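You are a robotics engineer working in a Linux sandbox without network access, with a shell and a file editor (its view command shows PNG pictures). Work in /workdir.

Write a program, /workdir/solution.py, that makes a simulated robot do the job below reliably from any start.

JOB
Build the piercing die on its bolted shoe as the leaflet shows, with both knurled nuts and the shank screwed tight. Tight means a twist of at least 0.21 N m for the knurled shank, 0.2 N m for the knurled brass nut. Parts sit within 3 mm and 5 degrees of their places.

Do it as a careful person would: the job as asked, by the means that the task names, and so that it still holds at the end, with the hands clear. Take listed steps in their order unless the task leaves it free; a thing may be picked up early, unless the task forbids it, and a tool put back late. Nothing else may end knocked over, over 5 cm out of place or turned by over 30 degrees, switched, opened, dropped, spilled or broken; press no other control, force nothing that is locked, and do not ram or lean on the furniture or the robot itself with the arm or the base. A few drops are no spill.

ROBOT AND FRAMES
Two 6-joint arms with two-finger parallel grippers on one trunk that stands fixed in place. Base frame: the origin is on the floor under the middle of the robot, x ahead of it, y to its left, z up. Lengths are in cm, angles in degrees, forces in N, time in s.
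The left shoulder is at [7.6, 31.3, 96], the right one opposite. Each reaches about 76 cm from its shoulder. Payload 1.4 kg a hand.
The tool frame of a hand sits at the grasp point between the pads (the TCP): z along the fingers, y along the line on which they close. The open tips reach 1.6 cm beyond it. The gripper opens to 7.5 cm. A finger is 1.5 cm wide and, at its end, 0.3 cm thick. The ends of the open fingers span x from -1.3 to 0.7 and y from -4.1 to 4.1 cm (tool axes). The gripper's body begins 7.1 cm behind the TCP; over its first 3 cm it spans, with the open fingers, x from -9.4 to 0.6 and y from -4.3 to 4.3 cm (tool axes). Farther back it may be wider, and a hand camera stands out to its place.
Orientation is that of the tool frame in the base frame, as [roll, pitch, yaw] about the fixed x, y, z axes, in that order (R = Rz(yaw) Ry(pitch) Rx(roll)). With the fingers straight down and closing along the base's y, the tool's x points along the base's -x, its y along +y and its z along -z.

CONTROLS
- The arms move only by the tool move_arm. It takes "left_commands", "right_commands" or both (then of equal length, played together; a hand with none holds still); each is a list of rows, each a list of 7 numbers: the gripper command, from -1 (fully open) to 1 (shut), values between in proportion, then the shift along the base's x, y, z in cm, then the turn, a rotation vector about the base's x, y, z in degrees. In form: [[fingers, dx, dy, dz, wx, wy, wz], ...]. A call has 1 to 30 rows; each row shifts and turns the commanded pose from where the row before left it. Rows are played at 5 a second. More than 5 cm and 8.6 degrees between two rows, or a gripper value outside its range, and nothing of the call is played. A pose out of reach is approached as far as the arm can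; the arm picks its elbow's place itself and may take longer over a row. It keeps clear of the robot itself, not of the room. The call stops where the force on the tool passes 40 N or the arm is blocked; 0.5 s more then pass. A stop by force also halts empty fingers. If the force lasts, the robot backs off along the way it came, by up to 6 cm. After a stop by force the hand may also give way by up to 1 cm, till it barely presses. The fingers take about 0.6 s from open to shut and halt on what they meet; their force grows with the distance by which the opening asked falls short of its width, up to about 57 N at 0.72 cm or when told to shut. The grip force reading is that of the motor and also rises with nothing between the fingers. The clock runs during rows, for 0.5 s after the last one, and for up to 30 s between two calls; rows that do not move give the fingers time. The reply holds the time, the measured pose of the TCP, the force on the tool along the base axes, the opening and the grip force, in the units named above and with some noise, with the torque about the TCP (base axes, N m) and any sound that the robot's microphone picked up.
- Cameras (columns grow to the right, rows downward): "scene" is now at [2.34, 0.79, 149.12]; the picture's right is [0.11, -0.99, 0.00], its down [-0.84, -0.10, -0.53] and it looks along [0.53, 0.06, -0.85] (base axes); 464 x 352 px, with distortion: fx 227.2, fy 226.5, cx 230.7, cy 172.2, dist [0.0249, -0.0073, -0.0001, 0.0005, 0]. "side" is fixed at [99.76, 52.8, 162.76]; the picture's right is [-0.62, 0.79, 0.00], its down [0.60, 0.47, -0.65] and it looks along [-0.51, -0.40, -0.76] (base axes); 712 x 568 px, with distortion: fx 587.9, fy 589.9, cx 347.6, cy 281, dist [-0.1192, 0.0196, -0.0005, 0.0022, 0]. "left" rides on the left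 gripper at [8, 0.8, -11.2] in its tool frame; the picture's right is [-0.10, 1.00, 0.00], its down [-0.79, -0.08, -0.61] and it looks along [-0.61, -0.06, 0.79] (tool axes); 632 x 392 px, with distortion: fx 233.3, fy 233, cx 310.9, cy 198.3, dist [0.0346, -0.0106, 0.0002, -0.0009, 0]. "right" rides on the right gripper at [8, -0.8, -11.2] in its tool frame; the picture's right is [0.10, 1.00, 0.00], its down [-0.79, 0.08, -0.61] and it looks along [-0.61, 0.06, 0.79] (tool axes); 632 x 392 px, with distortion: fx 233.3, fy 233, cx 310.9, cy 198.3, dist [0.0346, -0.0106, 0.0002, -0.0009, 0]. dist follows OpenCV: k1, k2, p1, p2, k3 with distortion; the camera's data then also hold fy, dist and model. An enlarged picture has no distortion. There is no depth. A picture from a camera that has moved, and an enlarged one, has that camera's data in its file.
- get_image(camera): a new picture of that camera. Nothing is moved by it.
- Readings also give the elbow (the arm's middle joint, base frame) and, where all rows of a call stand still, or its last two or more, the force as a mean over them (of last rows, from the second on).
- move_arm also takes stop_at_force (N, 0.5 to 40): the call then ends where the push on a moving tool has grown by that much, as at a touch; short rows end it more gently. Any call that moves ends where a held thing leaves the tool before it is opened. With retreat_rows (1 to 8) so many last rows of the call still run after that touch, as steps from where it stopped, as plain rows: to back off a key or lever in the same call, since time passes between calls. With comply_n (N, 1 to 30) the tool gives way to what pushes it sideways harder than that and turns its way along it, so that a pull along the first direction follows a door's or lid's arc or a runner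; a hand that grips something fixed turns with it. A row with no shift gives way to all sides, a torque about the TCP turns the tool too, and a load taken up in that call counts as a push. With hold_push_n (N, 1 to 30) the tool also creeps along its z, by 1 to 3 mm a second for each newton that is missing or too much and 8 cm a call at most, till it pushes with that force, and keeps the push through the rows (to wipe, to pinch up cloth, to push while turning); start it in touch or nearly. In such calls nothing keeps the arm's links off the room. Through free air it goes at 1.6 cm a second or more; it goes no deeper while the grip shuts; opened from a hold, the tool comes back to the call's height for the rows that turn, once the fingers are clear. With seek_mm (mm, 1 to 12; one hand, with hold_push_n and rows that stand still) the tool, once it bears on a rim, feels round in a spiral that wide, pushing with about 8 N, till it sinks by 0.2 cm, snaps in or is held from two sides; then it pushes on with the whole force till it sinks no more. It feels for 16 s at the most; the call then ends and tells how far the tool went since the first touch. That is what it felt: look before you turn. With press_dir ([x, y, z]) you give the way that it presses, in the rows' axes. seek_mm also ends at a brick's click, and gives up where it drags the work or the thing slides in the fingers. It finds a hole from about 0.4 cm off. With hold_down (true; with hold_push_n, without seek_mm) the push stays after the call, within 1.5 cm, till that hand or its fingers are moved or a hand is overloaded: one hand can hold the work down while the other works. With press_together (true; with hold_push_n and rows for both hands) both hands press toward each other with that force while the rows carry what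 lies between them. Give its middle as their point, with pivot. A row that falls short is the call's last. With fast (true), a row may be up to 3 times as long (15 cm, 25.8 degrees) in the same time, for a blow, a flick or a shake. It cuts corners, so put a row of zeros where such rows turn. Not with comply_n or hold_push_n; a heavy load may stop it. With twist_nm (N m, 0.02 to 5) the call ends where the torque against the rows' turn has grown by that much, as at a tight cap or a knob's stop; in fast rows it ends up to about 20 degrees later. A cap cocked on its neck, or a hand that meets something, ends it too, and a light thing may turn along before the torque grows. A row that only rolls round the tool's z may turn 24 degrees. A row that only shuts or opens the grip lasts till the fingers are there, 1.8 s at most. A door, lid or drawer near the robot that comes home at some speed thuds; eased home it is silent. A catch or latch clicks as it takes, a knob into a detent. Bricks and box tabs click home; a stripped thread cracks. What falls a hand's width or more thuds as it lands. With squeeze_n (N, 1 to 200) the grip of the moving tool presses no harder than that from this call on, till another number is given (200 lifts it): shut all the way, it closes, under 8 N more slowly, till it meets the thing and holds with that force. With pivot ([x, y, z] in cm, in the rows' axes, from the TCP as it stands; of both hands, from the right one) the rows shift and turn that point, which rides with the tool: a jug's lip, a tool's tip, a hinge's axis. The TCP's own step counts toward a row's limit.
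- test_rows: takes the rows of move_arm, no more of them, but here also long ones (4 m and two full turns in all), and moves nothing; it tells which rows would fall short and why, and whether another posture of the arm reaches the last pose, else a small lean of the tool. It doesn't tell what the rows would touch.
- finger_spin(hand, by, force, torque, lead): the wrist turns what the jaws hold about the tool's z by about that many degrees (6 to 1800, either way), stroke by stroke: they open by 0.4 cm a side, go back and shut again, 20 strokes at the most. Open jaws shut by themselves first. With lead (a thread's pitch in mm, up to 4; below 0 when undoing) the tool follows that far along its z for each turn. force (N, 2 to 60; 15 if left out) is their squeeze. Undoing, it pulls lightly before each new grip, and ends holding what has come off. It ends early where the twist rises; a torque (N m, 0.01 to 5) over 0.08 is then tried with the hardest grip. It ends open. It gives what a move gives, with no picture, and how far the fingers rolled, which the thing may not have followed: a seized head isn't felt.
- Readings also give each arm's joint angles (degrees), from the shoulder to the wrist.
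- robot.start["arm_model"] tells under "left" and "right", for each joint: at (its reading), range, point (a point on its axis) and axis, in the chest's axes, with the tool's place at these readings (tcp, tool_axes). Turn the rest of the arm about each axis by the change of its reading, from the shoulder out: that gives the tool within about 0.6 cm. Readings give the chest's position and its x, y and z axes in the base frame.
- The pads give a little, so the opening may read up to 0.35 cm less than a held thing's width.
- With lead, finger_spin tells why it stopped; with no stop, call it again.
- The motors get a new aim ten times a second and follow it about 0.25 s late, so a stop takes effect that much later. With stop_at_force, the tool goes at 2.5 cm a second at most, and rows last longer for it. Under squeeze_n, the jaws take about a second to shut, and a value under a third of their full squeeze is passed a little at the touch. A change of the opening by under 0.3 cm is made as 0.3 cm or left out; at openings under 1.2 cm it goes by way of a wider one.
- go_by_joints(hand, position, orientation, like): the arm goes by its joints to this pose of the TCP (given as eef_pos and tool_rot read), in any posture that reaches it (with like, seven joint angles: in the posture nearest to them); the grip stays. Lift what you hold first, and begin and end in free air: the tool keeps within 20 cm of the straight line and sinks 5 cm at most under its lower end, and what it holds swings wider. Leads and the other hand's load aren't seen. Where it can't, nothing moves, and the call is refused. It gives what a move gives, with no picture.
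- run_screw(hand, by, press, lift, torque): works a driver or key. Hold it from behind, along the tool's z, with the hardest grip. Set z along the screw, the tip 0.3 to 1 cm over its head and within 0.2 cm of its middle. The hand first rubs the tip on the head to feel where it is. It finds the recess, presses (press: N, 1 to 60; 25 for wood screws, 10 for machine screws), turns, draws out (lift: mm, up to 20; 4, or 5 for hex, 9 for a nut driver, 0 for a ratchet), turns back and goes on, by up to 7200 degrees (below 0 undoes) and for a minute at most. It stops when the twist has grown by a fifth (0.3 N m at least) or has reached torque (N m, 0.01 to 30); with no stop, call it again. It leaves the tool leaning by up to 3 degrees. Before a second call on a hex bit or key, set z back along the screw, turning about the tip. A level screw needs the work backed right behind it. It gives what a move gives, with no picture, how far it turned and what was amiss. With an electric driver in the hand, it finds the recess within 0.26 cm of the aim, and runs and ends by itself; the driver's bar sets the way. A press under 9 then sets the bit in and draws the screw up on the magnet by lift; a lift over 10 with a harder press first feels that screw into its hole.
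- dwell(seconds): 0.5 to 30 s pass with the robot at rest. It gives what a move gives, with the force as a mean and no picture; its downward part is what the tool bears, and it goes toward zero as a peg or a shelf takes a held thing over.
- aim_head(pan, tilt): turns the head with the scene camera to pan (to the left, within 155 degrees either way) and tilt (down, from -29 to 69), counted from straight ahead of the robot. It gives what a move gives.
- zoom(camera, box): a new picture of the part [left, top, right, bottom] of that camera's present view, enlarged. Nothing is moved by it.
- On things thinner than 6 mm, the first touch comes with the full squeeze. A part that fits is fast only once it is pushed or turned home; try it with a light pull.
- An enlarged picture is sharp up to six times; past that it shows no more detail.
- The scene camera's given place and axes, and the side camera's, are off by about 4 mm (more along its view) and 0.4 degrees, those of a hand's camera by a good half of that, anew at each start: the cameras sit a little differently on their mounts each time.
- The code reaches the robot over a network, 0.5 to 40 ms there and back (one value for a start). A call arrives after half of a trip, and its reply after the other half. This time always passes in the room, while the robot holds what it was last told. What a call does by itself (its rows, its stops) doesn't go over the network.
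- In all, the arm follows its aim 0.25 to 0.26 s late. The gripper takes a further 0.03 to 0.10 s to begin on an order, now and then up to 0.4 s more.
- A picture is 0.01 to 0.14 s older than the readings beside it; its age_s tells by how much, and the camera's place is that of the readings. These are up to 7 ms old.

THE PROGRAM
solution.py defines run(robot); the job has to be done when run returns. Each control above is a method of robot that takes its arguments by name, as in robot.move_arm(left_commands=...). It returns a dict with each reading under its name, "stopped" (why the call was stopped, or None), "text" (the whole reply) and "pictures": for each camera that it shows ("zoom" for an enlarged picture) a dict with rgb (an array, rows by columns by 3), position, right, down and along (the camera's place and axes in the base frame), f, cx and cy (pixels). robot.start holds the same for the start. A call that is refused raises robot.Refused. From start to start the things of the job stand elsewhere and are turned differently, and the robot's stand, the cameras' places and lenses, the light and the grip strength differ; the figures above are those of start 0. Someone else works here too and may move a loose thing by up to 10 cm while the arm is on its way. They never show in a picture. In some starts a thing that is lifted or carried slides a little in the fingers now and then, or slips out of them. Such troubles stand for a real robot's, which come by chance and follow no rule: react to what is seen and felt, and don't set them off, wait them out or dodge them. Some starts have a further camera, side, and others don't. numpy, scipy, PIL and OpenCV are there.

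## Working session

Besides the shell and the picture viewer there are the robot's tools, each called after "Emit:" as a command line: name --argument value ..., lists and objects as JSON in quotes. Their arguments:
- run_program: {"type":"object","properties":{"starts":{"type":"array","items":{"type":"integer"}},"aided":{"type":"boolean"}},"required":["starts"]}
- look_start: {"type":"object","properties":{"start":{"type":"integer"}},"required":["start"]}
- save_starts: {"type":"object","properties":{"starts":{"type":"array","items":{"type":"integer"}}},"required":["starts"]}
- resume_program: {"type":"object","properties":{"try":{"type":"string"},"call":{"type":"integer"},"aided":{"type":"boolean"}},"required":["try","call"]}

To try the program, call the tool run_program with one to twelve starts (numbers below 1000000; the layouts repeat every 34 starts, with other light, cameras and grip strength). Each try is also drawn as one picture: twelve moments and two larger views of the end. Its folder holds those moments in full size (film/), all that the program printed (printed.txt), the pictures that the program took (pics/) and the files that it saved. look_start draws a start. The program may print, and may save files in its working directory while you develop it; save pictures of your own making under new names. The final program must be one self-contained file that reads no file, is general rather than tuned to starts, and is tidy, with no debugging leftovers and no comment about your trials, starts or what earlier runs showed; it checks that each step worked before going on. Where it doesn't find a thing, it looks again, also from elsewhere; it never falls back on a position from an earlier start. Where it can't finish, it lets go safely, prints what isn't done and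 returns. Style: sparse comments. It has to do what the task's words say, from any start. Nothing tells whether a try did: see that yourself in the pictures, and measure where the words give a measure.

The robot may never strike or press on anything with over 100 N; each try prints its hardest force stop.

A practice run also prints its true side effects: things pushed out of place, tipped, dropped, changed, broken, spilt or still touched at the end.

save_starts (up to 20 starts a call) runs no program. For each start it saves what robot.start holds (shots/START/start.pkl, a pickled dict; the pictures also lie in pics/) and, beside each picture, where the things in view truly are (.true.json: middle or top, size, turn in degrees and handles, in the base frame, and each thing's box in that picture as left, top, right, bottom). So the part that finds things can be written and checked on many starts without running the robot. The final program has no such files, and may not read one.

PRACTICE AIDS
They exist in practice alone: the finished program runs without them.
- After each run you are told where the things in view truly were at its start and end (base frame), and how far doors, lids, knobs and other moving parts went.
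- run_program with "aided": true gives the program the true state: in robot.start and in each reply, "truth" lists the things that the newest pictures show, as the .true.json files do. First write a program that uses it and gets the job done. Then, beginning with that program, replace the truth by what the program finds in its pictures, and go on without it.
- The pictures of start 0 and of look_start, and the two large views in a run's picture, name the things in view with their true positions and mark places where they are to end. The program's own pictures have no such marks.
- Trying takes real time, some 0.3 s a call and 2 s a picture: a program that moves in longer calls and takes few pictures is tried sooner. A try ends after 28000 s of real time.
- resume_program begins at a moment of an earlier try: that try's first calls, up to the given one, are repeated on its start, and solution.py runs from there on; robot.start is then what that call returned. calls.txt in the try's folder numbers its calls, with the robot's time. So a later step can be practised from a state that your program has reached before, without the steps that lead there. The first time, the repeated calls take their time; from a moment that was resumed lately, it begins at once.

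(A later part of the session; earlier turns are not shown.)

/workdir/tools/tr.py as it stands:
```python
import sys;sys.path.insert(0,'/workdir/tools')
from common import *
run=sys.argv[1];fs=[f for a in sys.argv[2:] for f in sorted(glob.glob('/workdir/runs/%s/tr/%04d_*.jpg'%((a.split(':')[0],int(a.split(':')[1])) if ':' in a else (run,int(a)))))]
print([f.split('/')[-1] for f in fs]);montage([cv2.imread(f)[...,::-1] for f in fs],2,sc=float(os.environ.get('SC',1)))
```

```bash
cd /workdir; grep -h "stroke.*firm" runs/017_start1[5-8]/log.txt | cut -c1-110 | tail -70; grep "HOLDER off\|NUDGE\|nudged" runs/017_start1[5-8]/log.txt | cut -c1-190; ls runs/017_start17/tr | tail -12; ls runs/017_start17
```

```text
379 447   stroke 10 30 firm torque 0.38 2.37 53.1 [ 0.01  0.06  0.18  0.18 -0.44 -2.2 ]
380 449   stroke 10 40 firm torque 0.45 2.37 53.1 [-0.28  0.19 -0.03  0.28 -0.2  -2.6 ]
460 566   stroke 10 0 firm torque 0.03 2.33 52.6 [ 0.09  0.1  -0.41  0.66  0.26 -0.2 ]
461 567   stroke 10 10 firm torque 0.03 2.33 53.1 [ 0.08  0.15 -0.55  0.62  0.08 -0.16]
462 569   stroke 10 20 firm torque -0.01 2.33 52.9 [ 0.05  0.49 -1.16  1.06 -0.15  0.05]
463 570   stroke 10 30 firm torque 0.18 2.33 52.9 [-0.04  0.22 -0.49  0.61 -0.5  -1.05]
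464 572   stroke 10 40 firm torque 0.17 2.37 52.9 [-0.08  0.57 -1.14  1.12 -0.51 -0.98]
465 573   stroke 10 50 firm torque 0.34 2.37 52.8 [-0.31  0.5  -1.04  1.14  0.33 -1.93]
469 580   stroke 11 0 firm torque 0.42 2.37 53.3 [-0.14 -0.23 -0.14 -0.04 -0.13 -2.42]
805 1042   stroke 11 0 firm torque 0.10 3.07 52.5 [-0.12  0.11  0.08  0.05 -0.03 -0.58]
806 1043   stroke 11 10 firm torque 0.74 3.03 50.5 [-0.19  0.71 -0.79  0.3  -0.91 -4.26]
807 1045   stroke 11 20 firm torque 0.59 3.07 53.2 [-0.03  0.43 -0.49  1.48 -0.67 -3.38]
253 361   stroke 10 0 firm torque 0.03 2.37 58.1 [ 0.01 -0.07  0.35 -0.32 -0.08 -0.15]
254 362   stroke 10 10 firm torque 0.03 2.37 58.1 [ 0.15  0.09  0.11 -0.16 -0.29 -0.19]
255 364   stroke 10 20 firm torque 0.00 2.37 57.4 [ 0.08  0.1   0.02 -0.18 -0.28 -0.01]
256 365   stroke 10 30 firm torque 0.26 2.37 58.0 [ 0.07 -0.02  0.23 -0.2  -0.64 -1.48]
257 367   stroke 10 40 firm torque 0.62 2.37 58.0 [-0.32  0.21 -0.06  0.48 -0.05 -3.56]
258 368   stroke 10 50 firm torque 0.61 2.34 58.0 [-0.47  0.25 -0.13  0.53  0.68 -3.5 ]
316 476   stroke 10 0 firm torque 0.04 2.34 58.3 [ 0.09 -0.29  0.17  0.17 -0.38 -0.25]
317 477   stroke 10 10 firm torque 0.06 2.34 57.9 [ 0.1  -0.29  0.14  0.12 -0.34 -0.35]
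318 479   stroke 10 20 firm torque 0.01 2.34 58.1 [ 0.06 -0.06 -0.27  0.46 -0.26 -0.06]
319 480   stroke 10 30 firm torque 0.26 2.3 57.6 [ 0.28 -0.13 -0.08  0.51 -0.58 -1.48]
320 482   stroke 10 40 firm torque 0.27 2.37 58.1 [-0.06 -0.21 -0.04  0.35 -0.49 -1.53]
321 483   stroke 10 50 firm torque 0.52 2.37 58.3 [-0.25 -0.11 -0.05  0.8   0.16 -2.99]
324 489   stroke 11 0 firm torque 0.61 2.37 57.9 [-0.03  0.24 -0.35 -0.17 -0.28 -3.47]
753 1087   stroke 10 0 firm torque 0.09 3.1 58.1 [ 0.12 -0.16 -0.15  0.38 -0.25 -0.52]
754 1088   stroke 10 10 firm torque 0.13 3.1 58.1 [ 0.12 -0.23 -0.14  0.47 -0.34 -0.73]
755 1090   stroke 10 20 firm torque 0.12 3.1 58.0 [ 0.16 -0.14 -0.23  0.62 -0.51 -0.69]
756 1092   stroke 10 30 firm torque 0.38 3.1 58.1 [ 0.15  0.19 -0.81  1.53 -0.45 -2.16]
757 1093   stroke 10 40 firm torque 0.71 3.1 57.9 [-0.13  0.72 -1.56  2.38  0.58 -4.07]
234 328   stroke 10 0 firm torque 0.10 2.38 49.7 [-0.01  0.11  0.03 -0.   -0.02 -0.59]
235 330   stroke 10 10 firm torque 0.04 2.38 50.3 [-0.04  0.01  0.23 -0.28  0.07 -0.2 ]
236 332   stroke 10 20 firm torque 0.07 2.38 50.2 [-0.03  0.17 -0.04 -0.08 -0.2  -0.39]
237 333   stroke 10 30 firm torque 0.19 2.38 50.5 [-0.02  0.1   0.09  0.04 -0.42 -1.11]
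238 335   stroke 10 40 firm torque 0.49 2.38 49.7 [-0.16  0.19  0.01  0.51 -0.29 -2.82]
239 336   stroke 10 50 firm torque 0.55 2.34 50.4 [-0.24  0.08  0.09  0.29  0.32 -3.15]
310 446   stroke 10 0 firm torque 0.05 2.34 49.8 [ 0.01 -0.01 -0.32  0.55 -0.23 -0.28]
311 448   stroke 10 10 firm torque -0.01 2.34 49.8 [-0.06  0.01 -0.31  0.69 -0.02  0.06]
312 450   stroke 10 20 firm torque 0.03 2.34 49.8 [-0.01  0.27 -0.82  1.13 -0.21 -0.15]
313 451   stroke 10 30 firm torque 0.11 2.3 50.5 [-0.08  0.11 -0.42  0.75 -0.2  -0.66]
314 453   stroke 10 40 firm torque 0.20 2.38 50.2 [-0.11 -0.01 -0.19  0.45 -0.38 -1.13]
315 454   stroke 10 50 firm torque 0.31 2.38 49.9 [-0.25 -0.21  0.18  0.27  0.44 -1.75]
318 460   stroke 11 0 firm torque 0.42 2.38 49.8 [-0.4   0.29 -0.61  0.38 -0.18 -2.38]
319 462   stroke 11 10 firm torque 0.20 2.26 50.1 [-0.23  0.13 -0.48  1.88 -0.77 -1.14]
320 463   stroke 11 20 firm torque -9.00 0.0 38.5 [-0.23  0.13 -0.48  1.88 -0.77 -1.14]
323 470   stroke 12 0 firm torque 0.45 2.38 50.3 [-0.17 -0.66  0.92 -0.94 -0.27 -2.6 ]
632 933   stroke 10 0 firm torque 0.12 3.12 50.2 [ 0.17  0.03 -0.46  0.62 -0.18 -0.67]
633 934   stroke 10 10 firm torque 0.04 3.12 49.8 [ 0.09  0.11 -0.56  0.72 -0.17 -0.24]
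634 936   stroke 10 20 firm torque 0.08 3.12 50.2 [ 0.25 -0.05 -0.26  0.43 -0.42 -0.43]
635 937   stroke 10 30 firm torque 0.23 3.12 49.8 [ 0.12  0.02 -0.38  0.85 -0.4  -1.31]
636 939   stroke 10 40 firm torque 0.57 3.12 49.6 [ 0.15  0.22 -0.58  1.37 -0.34 -3.29]
637 940   stroke 10 50 firm torque 0.72 3.08 46.9 [-0.01  0.04 -0.14  1.26  0.48 -4.13]
258 352   stroke 10 0 firm torque 0.11 2.32 60.3 [ 0.19 -0.38  0.57 -0.2   0.05 -0.64]
259 354   stroke 10 10 firm torque 0.12 2.32 60.1 [ 0.21 -0.36  0.64 -0.46 -0.2  -0.67]
260 355   stroke 10 20 firm torque 0.06 2.32 60.2 [ 0.27 -0.36  0.6  -0.45 -0.43 -0.34]
261 357   stroke 10 30 firm torque 0.35 2.32 60.0 [ 0.3  -0.26  0.36  0.15 -0.93 -1.98]
262 358   stroke 10 40 firm torque 0.29 2.32 59.7 [ 0.12 -0.25  0.39  0.11 -0.26 -1.68]
263 360   stroke 10 50 firm torque 0.39 2.36 60.4 [-0.05 -0.26  0.48  0.37  0.01 -2.25]
338 488   stroke 10 0 firm torque 0.05 2.38 60.4 [ 0.15 -0.25 -0.03  0.26 -0.16 -0.31]
339 489   stroke 10 10 firm torque 0.06 2.38 59.8 [ 0.11 -0.13 -0.26  0.49 -0.35 -0.35]
340 491   stroke 10 20 firm torque 0.02 2.38 60.1 [ 0.09 -0.16 -0.17  0.35 -0.27 -0.12]
341 492   stroke 10 30 firm torque 0.25 2.38 60.0 [ 0.14 -0.17 -0.2   0.57 -0.69 -1.42]
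342 494   stroke 10 40 firm torque 0.67 2.36 59.6 [ 0.05 -0.05 -0.37  0.96 -0.25 -3.85]
343 495   stroke 10 50 firm torque 0.55 2.32 59.5 [-0.08 -0.13 -0.15  0.77  0.47 -3.15]
663 954   stroke 10 0 firm torque 0.10 3.06 60.3 [ 0.11 -0.42  0.67 -0.24  0.17 -0.56]
664 955   stroke 10 10 firm torque 0.07 3.06 60.4 [ 0.08 -0.17  0.15  0.21  0.04 -0.4 ]
665 957   stroke 10 20 firm torque 0.07 3.04 60.0 [ 0.22 -0.11  0.2   0.19 -0.25 -0.41]
666 958   stroke 10 30 firm torque 0.30 3.04 60.0 [ 0.1  -0.31  0.39  0.16 -0.49 -1.71]
667 960   stroke 10 40 firm torque 0.33 3.1 59.7 [-0.24 -0.04  0.06  0.56 -0.09 -1.9 ]
668 961   stroke 10 50 firm torque 0.61 3.14 59.6 [-0.51 -0.11  0.19  0.7   0.34 -3.49]
runs/017_start15/log.txt:811 1050   HOLDER off [-0.34  0.35  0.06]
runs/017_start15/log.txt:811 1050   NUDGE right [-1.    0.04 -0.  ] [ 40.34 -14.38  83.97] tilt 0 elbow 92 x [-0.92  0.38  0.  ]
runs/017_start15/log.txt:816 1057   nudged 0.86 [-0.41  0.42  0.07] [ 0.89 -0.08 -0.25 -0.03 -0.05 -0.09]
runs/017_start15/log.txt:818 1058   nudged 1.28 [-0.41  0.43  0.08] [ 0.95 -0.06 -0.16  0.23  0.77  0.23]
runs/017_start15/log.txt:820 1062   nudged 1.70 [-0.33  0.31  0.1 ] [ 1.   -0.07 -0.06 -0.18  1.57  0.08]
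runs/017_start15/log.txt:822 1065   nudged 2.02 [-0.35  0.08  0.08] [ 1.42 -0.13  0.   -0.2   1.62  0.14]
runs/017_start15/log.txt:824 1068   nudged 2.22 [-0.38  0.04  0.08] [ 1.67 -0.07  0.22 -0.07  1.36  0.1 ]
runs/017_start15/log.txt:828 1074   HOLDER off [-0.38 -0.04  0.05]
runs/017_start15/log.txt:828 1074   NUDGE right [ 1.   -0.02  0.  ] [50.08  4.62 84.  ] tilt 15 elbow 52 x [-0.63  0.77 -0.  ]
runs/017_start15/log.txt:833 1081   nudged 0.83 [-0.27  0.02  0.08] [-0.68 -0.32 -0.25 -0.2  -0.11 -0.06]
runs/017_start15/log.txt:835 1084   nudged 1.10 [-0.19  0.03  0.07] [-0.86 -0.18 -0.15  0.03 -0.3  -0.17]
runs/017_start15/log.txt:837 1085   nudged 1.30 [-0.    0.03  0.07] [-1.13 -0.14  0.04  0.05 -0.09 -0.34]
runs/017_start15/log.txt:841 1092   HOLDER off [-0.08  0.03  0.08]
runs/017_start16/log.txt:554 780   HOLDER off [ 0.12  0.04 -0.28]
runs/017_start16/log.txt:554 780   NUDGE right [ 0.01 -1.    0.  ] [ 44.28 -17.47  84.09] tilt 15 elbow 98 x [-0.91 -0.33 -0.26]
runs/017_start16/log.txt:560 795   nudged 0.71 [ 0.13  0.02 -0.29] [-0.    0.55  0.03 -0.16  0.08 -0.1 ]
runs/017_start16/log.txt:562 798   nudged 1.00 [ 0.15  0.01 -0.26] [-0.05  0.77  0.04 -0.38 -0.03 -0.22]
runs/017_start16/log.txt:564 800   nudged 1.26 [ 0.15 -0.   -0.29] [ 0.01  0.95  0.01 -0.28 -0.01 -0.24]
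runs/017_start16/log.txt:566 803   nudged 1.54 [ 0.13  0.01 -0.21] [ 0.03  1.18  0.02 -0.36 -0.05 -0.25]
runs/017_start16/log.txt:568 806   nudged 1.75 [ 0.13 -0.   -0.21] [ 0.05  1.21  0.01 -0.7  -0.05 -0.43]
runs/017_start16/log.txt:570 809   nudged 1.96 [ 0.11 -0.02 -0.18] [ 0.07  1.2   0.   -1.4  -0.2  -0.43]
runs/017_start16/log.txt:572 812   nudged 2.16 [ 0.11 -0.01 -0.17] [ 0.07  1.22  0.   -1.4  -0.27 -0.54]
runs/017_start16/log.txt:574 815   nudged 2.36 [ 0.1  -0.02 -0.13] [ 0.06  1.23  0.02 -1.93 -0.37 -0.78]
runs/017_start16/log.txt:576 818   nudged 2.56 [ 0.1  -0.    0.01] [ 0.05  1.37  0.01 -2.07 -0.28 -0.79]
runs/017_start16/log.txt:580 825   HOLDER off [ 0.1  -0.01 -0.01]
runs/017_start16/log.txt:580 825   NUDGE right [-1.   -0.01 -0.  ] [39.44  1.07 83.97] tilt 0 elbow 56 x [-1.    0.08  0.  ]
runs/017_start16/log.txt:585 833   nudged 0.70 [ 0.08 -0.02  0.05] [ 0.68  0.13 -0.27 -0.17  0.01  0.14]
runs/017_start16/log.txt:587 835   nudged 0.90 [0.08 0.01 0.2 ] [ 0.79 -0.02 -0.04  0.04  0.04 -0.01]
runs/017_start16/log.txt:589 837   nudged 1.10 [0.05 0.02 0.21] [ 0.97  0.02 -0.    0.05 -0.1  -0.03]
runs/017_start16/log.txt:591 839   nudged 1.30 [ 0.05 -0.    0.26] [ 1.07  0.03  0.   -0.43  0.45 -0.04]
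runs/017_start16/log.txt:593 840   nudged 1.50 [0.02 0.01 0.26] [ 1.08  0.04  0.02 -0.05  0.56 -0.06]
runs/017_start16/log.txt:597 845   HOLDER off [0.06 0.01 0.31]
runs/017_start16/log.txt:634 893   HOLDER off [0.01 0.01 0.15]
runs/017_start16/log.txt:634 893   NUDGE left [-0.  1.  0.] [44.28  7.84 84.09] tilt 15 elbow 89 x [-0.82  0.51 -0.26]
runs/017_start16/log.txt:639 900   nudged 0.70 [-0.01  0.06  0.2 ] [ 0.04 -0.17 -0.25  0.29  0.31  0.54]
runs/017_start16/log.txt:641 902   nudged 0.90 [-0.    0.04  0.22] [-0.08 -0.58 -0.14  0.17  0.22  0.36]
runs/017_start16/log.txt:643 904   nudged 1.12 [0.02 0.04 0.22] [-0.15 -0.68 -0.07  0.21  0.2   0.36]
runs/017_start16/log.txt:645 905   nudged 1.34 [0.04 0.04 0.19] [-0.15 -0.84 -0.06  0.43  0.21  0.4 ]
runs/017_start16/log.txt:647 907   nudged 1.54 [0.   0.   0.11] [-0.12 -0.98 -0.02  0.75  0.79  0.36]
runs/017_start16/log.txt:649 909   nudged 1.74 [-0.01  0.01  0.05] [-0.11 -1.02 -0.02  0.74  0.74  0.58]
runs/017_start16/log.txt:653 914   HOLDER off [ 0.03 -0.02  0.1 ]
runs/017_start16/log.txt:653 914   NUDGE left [-0.  1.  0.] [44.25  7.79 84.11] tilt 15 elbow 89 x [-0.82  0.51 -0.26]
runs/017_start16/log.txt:658 922   nudged 0.70 [-0.02  0.03  0.01] [ 0.12 -0.42 -0.28  0.18  0.4   0.26]
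runs/017_start16/log.txt:662 927   HOLDER off [ 0.02 -0.    0.06]
runs/017_start16/log.txt:761 1098   HOLDER off [-0.31  0.25 -0.18]
runs/017_start16/log.txt:761 1098   NUDGE right [ 1.   -0.03  0.  ] [48.72  4.34 84.  ] tilt 15 elbow 56 x [-0.64  0.77 -0.  ]
runs/017_start16/log.txt:766 1107   nudged 0.81 [-0.3   0.26 -0.13] [-0.6  -0.24  0.07 -0.07  0.02 -0.3 ]
runs/017_start16/log.txt:768 1110   nudged 1.11 [-0.25  0.26 -0.12] [-0.78 -0.17 -0.    0.12 -0.08 -0.63]
runs/017_start16/log.txt:770 1113   nudged 1.35 [-0.2   0.26 -0.12] [-0.82 -0.15  0.05  0.27 -0.79 -0.53]
runs/017_start16/log.txt:772 1116   nudged 1.56 [-0.03  0.23 -0.12] [-1.02 -0.11  0.12  0.48 -0.58 -0.91]
runs/017_start16/log.txt:776 1123   HOLDER off [-0.07  0.29 -0.14]
runs/017_start16/log.txt:776 1123   NUDGE right [-1.    0.02  0.  ] [ 39.85 -14.9   84.08] tilt 15 elbow 111 x [-0.9   0.39 -0.18]
runs/017_start16/log.txt:781 1129   nudged 0.78 [-0.12  0.32 -0.09] [ 0.66  0.09 -0.11  0.11  0.1   0.18]
runs/017_start16/log.txt:783 1132   nudged 1.10 [-0.14  0.3  -0.07] [ 0.72 -0.05 -0.1   0.03  0.21  0.11]
runs/017_start16/log.txt:785 1135   nudged 1.40 [-0.15  0.33 -0.08] [ 0.74 -0.06 -0.08 -0.08  0.83  0.18]
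runs/017_start16/log.txt:787 1138   nudged 1.73 [-0.16  0.04 -0.07] [ 1.14 -0.09 -0.02 -0.12  0.94  0.  ]
runs/017_start16/log.txt:791 1144   HOLDER off [-0.05 -0.11 -0.13]
runs/017_start17/log.txt:641 945   HOLDER off [-0.31  0.3  -0.06]
runs/017_start17/log.txt:641 945   NUDGE right [ 1.   -0.03 -0.  ] [49.29  4.81 84.  ] tilt 15 elbow 56 x [-0.64  0.77 -0.  ]
runs/017_start17/log.txt:646 952   nudged 0.79 [-0.28  0.31 -0.01] [-0.55 -0.3  -0.26 -0.21  0.22 -0.35]
runs/017_start17/log.txt:648 955   nudged 1.07 [-0.25  0.3  -0.01] [-0.74 -0.13 -0.18  0.01  0.1  -0.69]
runs/017_start17/log.txt:650 958   nudged 1.32 [-0.17  0.29 -0.01] [-0.81 -0.07 -0.13  0.07 -0.51 -0.49]
runs/017_start17/log.txt:652 961   nudged 1.52 [-0.1   0.28 -0.02] [-0.89 -0.05 -0.08  0.31 -0.71 -0.81]
runs/017_start17/log.txt:654 964   nudged 1.72 [0.08 0.26 0.  ] [-1.09  0.   -0.02  0.36 -0.67 -0.56]
runs/017_start17/log.txt:658 970   HOLDER off [-0.13  0.14 -0.  ]
runs/017_start18/log.txt:672 970   HOLDER off [-0.28  0.38 -0.04]
runs/017_start18/log.txt:672 970   NUDGE left [ 1.   -0.04  0.  ] [48.61 15.51 84.09] tilt 15 elbow 82 x [-0.91  0.32 -0.26]
runs/017_start18/log.txt:677 978   nudged 0.86 [-0.32  0.32 -0.06] [-0.71  0.1   0.04 -0.06  0.2   0.05]
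runs/017_start18/log.txt:679 981   nudged 1.18 [-0.34  0.3  -0.05] [-0.74  0.08  0.05 -0.23 -0.59 -0.01]
runs/017_start18/log.txt:681 984   nudged 1.49 [-0.3   0.22 -0.07] [-0.82  0.11  0.11  0.26 -1.38  0.01]
runs/017_start18/log.txt:683 988   nudged 1.71 [-0.27  0.13 -0.07] [-0.93  0.06  0.15 -0.08 -1.47  0.01]
runs/017_start18/log.txt:685 992   nudged 1.91 [-0.2  -0.06 -0.06] [-1.17  0.08  0.28 -0.14 -1.62  0.03]
runs/017_start18/log.txt:689 1000   HOLDER off [-0.18  0.05 -0.03]
runs/017_start18/log.txt:689 1000   NUDGE right [-1.    0.02  0.  ] [40.63 -3.99 83.99] tilt 0 elbow 77 x [ 0.59 -0.81  0.  ]
runs/017_start18/log.txt:695 1015   nudged 0.70 [-0.18 -0.   -0.05] [ 0.55 -0.17 -0.16 -0.27  0.4   0.  ]
runs/017_start18/log.txt:697 1017   nudged 0.90 [-0.19 -0.02 -0.05] [ 0.53 -0.19 -0.14 -0.53  0.62  0.31]
runs/017_start18/log.txt:699 1018   nudged 1.10 [-0.13 -0.01 -0.05] [ 0.58 -0.2  -0.14 -0.61  0.88  0.11]
runs/017_start18/log.txt:701 1020   nudged 1.30 [ 0.14 -0.02 -0.06] [ 0.89 -0.24 -0.07 -0.74  1.17 -0.01]
runs/017_start18/log.txt:705 1028   HOLDER off [ 0.    0.07 -0.05]
0646_assembly.jpg
0646_assembly.pkl
0648_assembly.jpg
0648_assembly.pkl
0650_assembly.jpg
0650_assembly.pkl
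0652_assembly.jpg
0652_assembly.pkl
0654_assembly.jpg
0654_assembly.pkl
0658_assembly.jpg
0658_assembly.pkl
calls.txt
film
film.png
log.txt
moves.pkl
pics
printed.txt
solution.py
state
tr
```

```bash
cd /workdir; SC=1 python3 tools/tr.py 017_start17 658 017_start18:705 017_start15:841 017_start16:791; python3 -c "
from PIL import Image; print(Image.open('pics/m.png').size)"
```

```text
['0658_assembly.jpg', '0705_assembly.jpg', '0841_assembly.jpg', '0791_assembly.jpg']
(1264, 778)
```

View /workdir/pics/m.png

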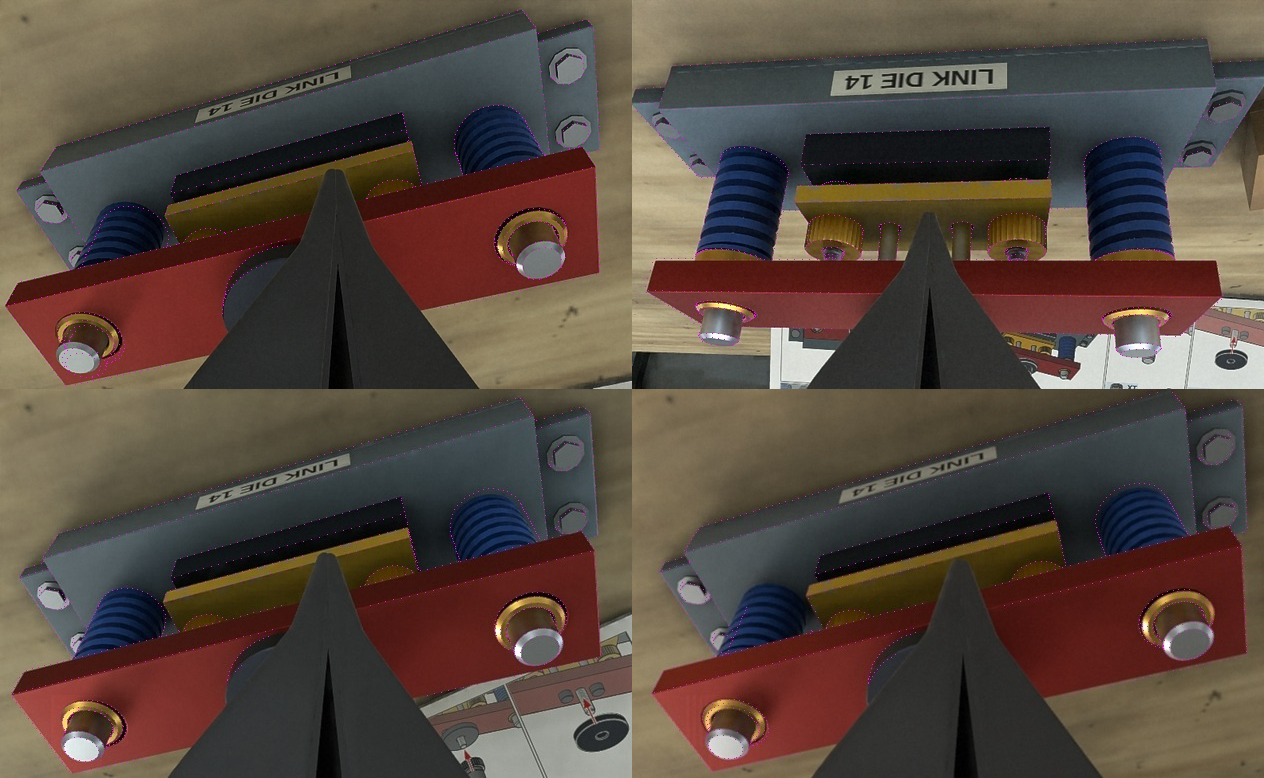

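```bash
cd /workdir; ls runs/017_start17/film runs/017_start17/pics | head -40; cat runs/017_start17/printed.txt | head; python3 /tmp/h2.py 017_start17:658; cat shots/17/pics/*side*.true.json | head -c 1500
```

```text
runs/017_start17/film:
00_0s.png
01_37s.png
02_73s.png
03_111s.png
04_161s.png
05_235s.png
06_295s.png
07_411s.png
08_571s.png
09_707s.png
10_834s.png
11_976s.png

runs/017_start17/pics:
000_left.json
000_left.png
000_right.json
000_right.png
000_scene.json
000_scene.png
000_side.json
000_side.png
002_zoom.json
002_zoom.png
005_zoom.json
005_zoom.png
007_scene.json
007_scene.png
008_zoom.json
008_zoom.png
009_zoom.json
009_zoom.png
010_zoom.json
010_zoom.png
011_zoom.json
011_zoom.png
012_zoom.json
012_zoom.png
013_zoom.json
017_start17 tight holder [-0.05 -0.02 -0.01  0.02  0.04 -0.94] sd [0.03 0.03 0.02 0.17 0.18 0.14] ends [np.float64(0.0899999999999963), np.float64(-0.18999999999999773)]
        pillar y-13 [-0.09 -0.01 -0.  ] pillar y4 [0.1  0.02 0.  ] bush y-13 [ 0.12 -0.02  0.  ] bush y4 [0.14 0.04 0.  ] hand [-0.1  -0.03 -0.02  0.08 -0.35  0.04]
017_start17 wide holder [-0.06 -0.02 -0.01  0.01  0.05 -0.95] sd [0.03 0.03 0.02 0.17 0.18 0.15] ends [np.float64(0.0899999999999963), np.float64(-0.19999999999999574)]
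        pillar y-13 [-0.09 -0.01 -0.  ] pillar y4 [0.1  0.02 0.  ] bush y-13 [ 0.11 -0.01  0.  ] bush y4 [0.13 0.03 0.  ] hand [-0.11 -0.04 -0.02  0.09 -0.37  0.04]
017_start17 roll holder [-0.06 -0.02 -0.01  0.05  0.41 -0.93] sd [0.03 0.03 0.02 0.22 0.43 0.17] ends [np.float64(0.0799999999999983), np.float64(-0.19999999999999574)]
        pillar y-13 [-0.08 -0.01 -0.  ] pillar y4 [0.11 0.02 0.  ] bush y-13 [ 0.14 -0.04  0.  ] bush y4 [0.14 0.03 0.  ] hand [-0.09 -0.03 -0.02  0.08 -0.3   0.03]
017_start17 free holder [-0.02 -0.01 -0.06 -0.16  0.37 -1.08] sd [0.04 0.04 0.05 0.38 0.44 0.27] ends [np.float64(0.13000000000000256), np.float64(-0.18999999999999773)]
        pillar y-13 [-0.08 -0.   -0.  ] pillar y4 [0.11 0.01 0.  ] bush y-13 [0.11 0.02 0.03] bush y4 [0.13 0.03 0.02] hand [-0.07 -0.02 -0.04  0.06 -0.25  0.02]
{"time_s": 0.0, "things": [{"name": "black die block", "centre": [31.8, -0.9, 74.8], "size": [10.4, 4.6, 1.6], "yaw": -165.0, "tilt": 0, "foot_top_z": [74.0, 75.6], "box": [375, 278, 398, 313]}, {"name": "yellow stripper plate", "centre": [34.7, 16.0, 74.4], "size": [10.4, 4.6, 0.8], "yaw": -167.0, "tilt": 0, "foot_top_z": [74.0, 74.8], "box": [446, 301, 472, 337]}, {"name": "short locating pin", "centre": [46.7, 25.7, 75.0], "size": [1.2, 1.2, 2.1], "yaw": -54.0, "tilt": 0, "foot_top_z": [74.0, 76.1], "box": [495, 359, 502, 368]}, {"name": "red punch holder", "centre": [29.6, -29.0, 76.2], "size": [21.6, 4.6, 4.4], "yaw": 128.0, "tilt": 0, "foot_top_z": [74.0, 78.4], "box": [224, 250, 318, 287]}, {"name": "black backing disc", "centre": [48.5, -56.1, 74.4], "size": [5.2, 5.2, 0.8], "yaw": 72.0, "tilt": 0, "foot_top_z": [74.0, 74.8], "box": [118, 290, 142, 307]}, {"name": "guide pillar", "centre": [51.9, 33.6, 80.0], "size": [1.6, 1.6, 10.8], "yaw": -91.0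, "tilt": 0, "foot_top_z": [74.6, 85.4], "box": [534, 350, 551, 388]}, {"name": "steel die button", "centre": [46.6, 43.3, 74.8], "size": [1.6, 1.6, 1.6], "yaw": 74.0, "tilt": 0, "foot_top_z": [74.0, 75.6], "box": [582, 376, 592, 387]}, {"name": "green spacer", "centre": [45.4, 12.7, 74.5], "size": [2.2, 2.2, 1.0], "yaw": 67.0, "tilt": 0, "foot_top_z": [74.0, 75.0], "box": [430, 344, 441, 354]}, {"name": "blue die spring", "centre": [35.8, -12.1, 76.6], "size": [3.2, 3.2, 5.2], "yaw": -48.0, "tilt": 0, "foot_top_z": [74.0, 79
```

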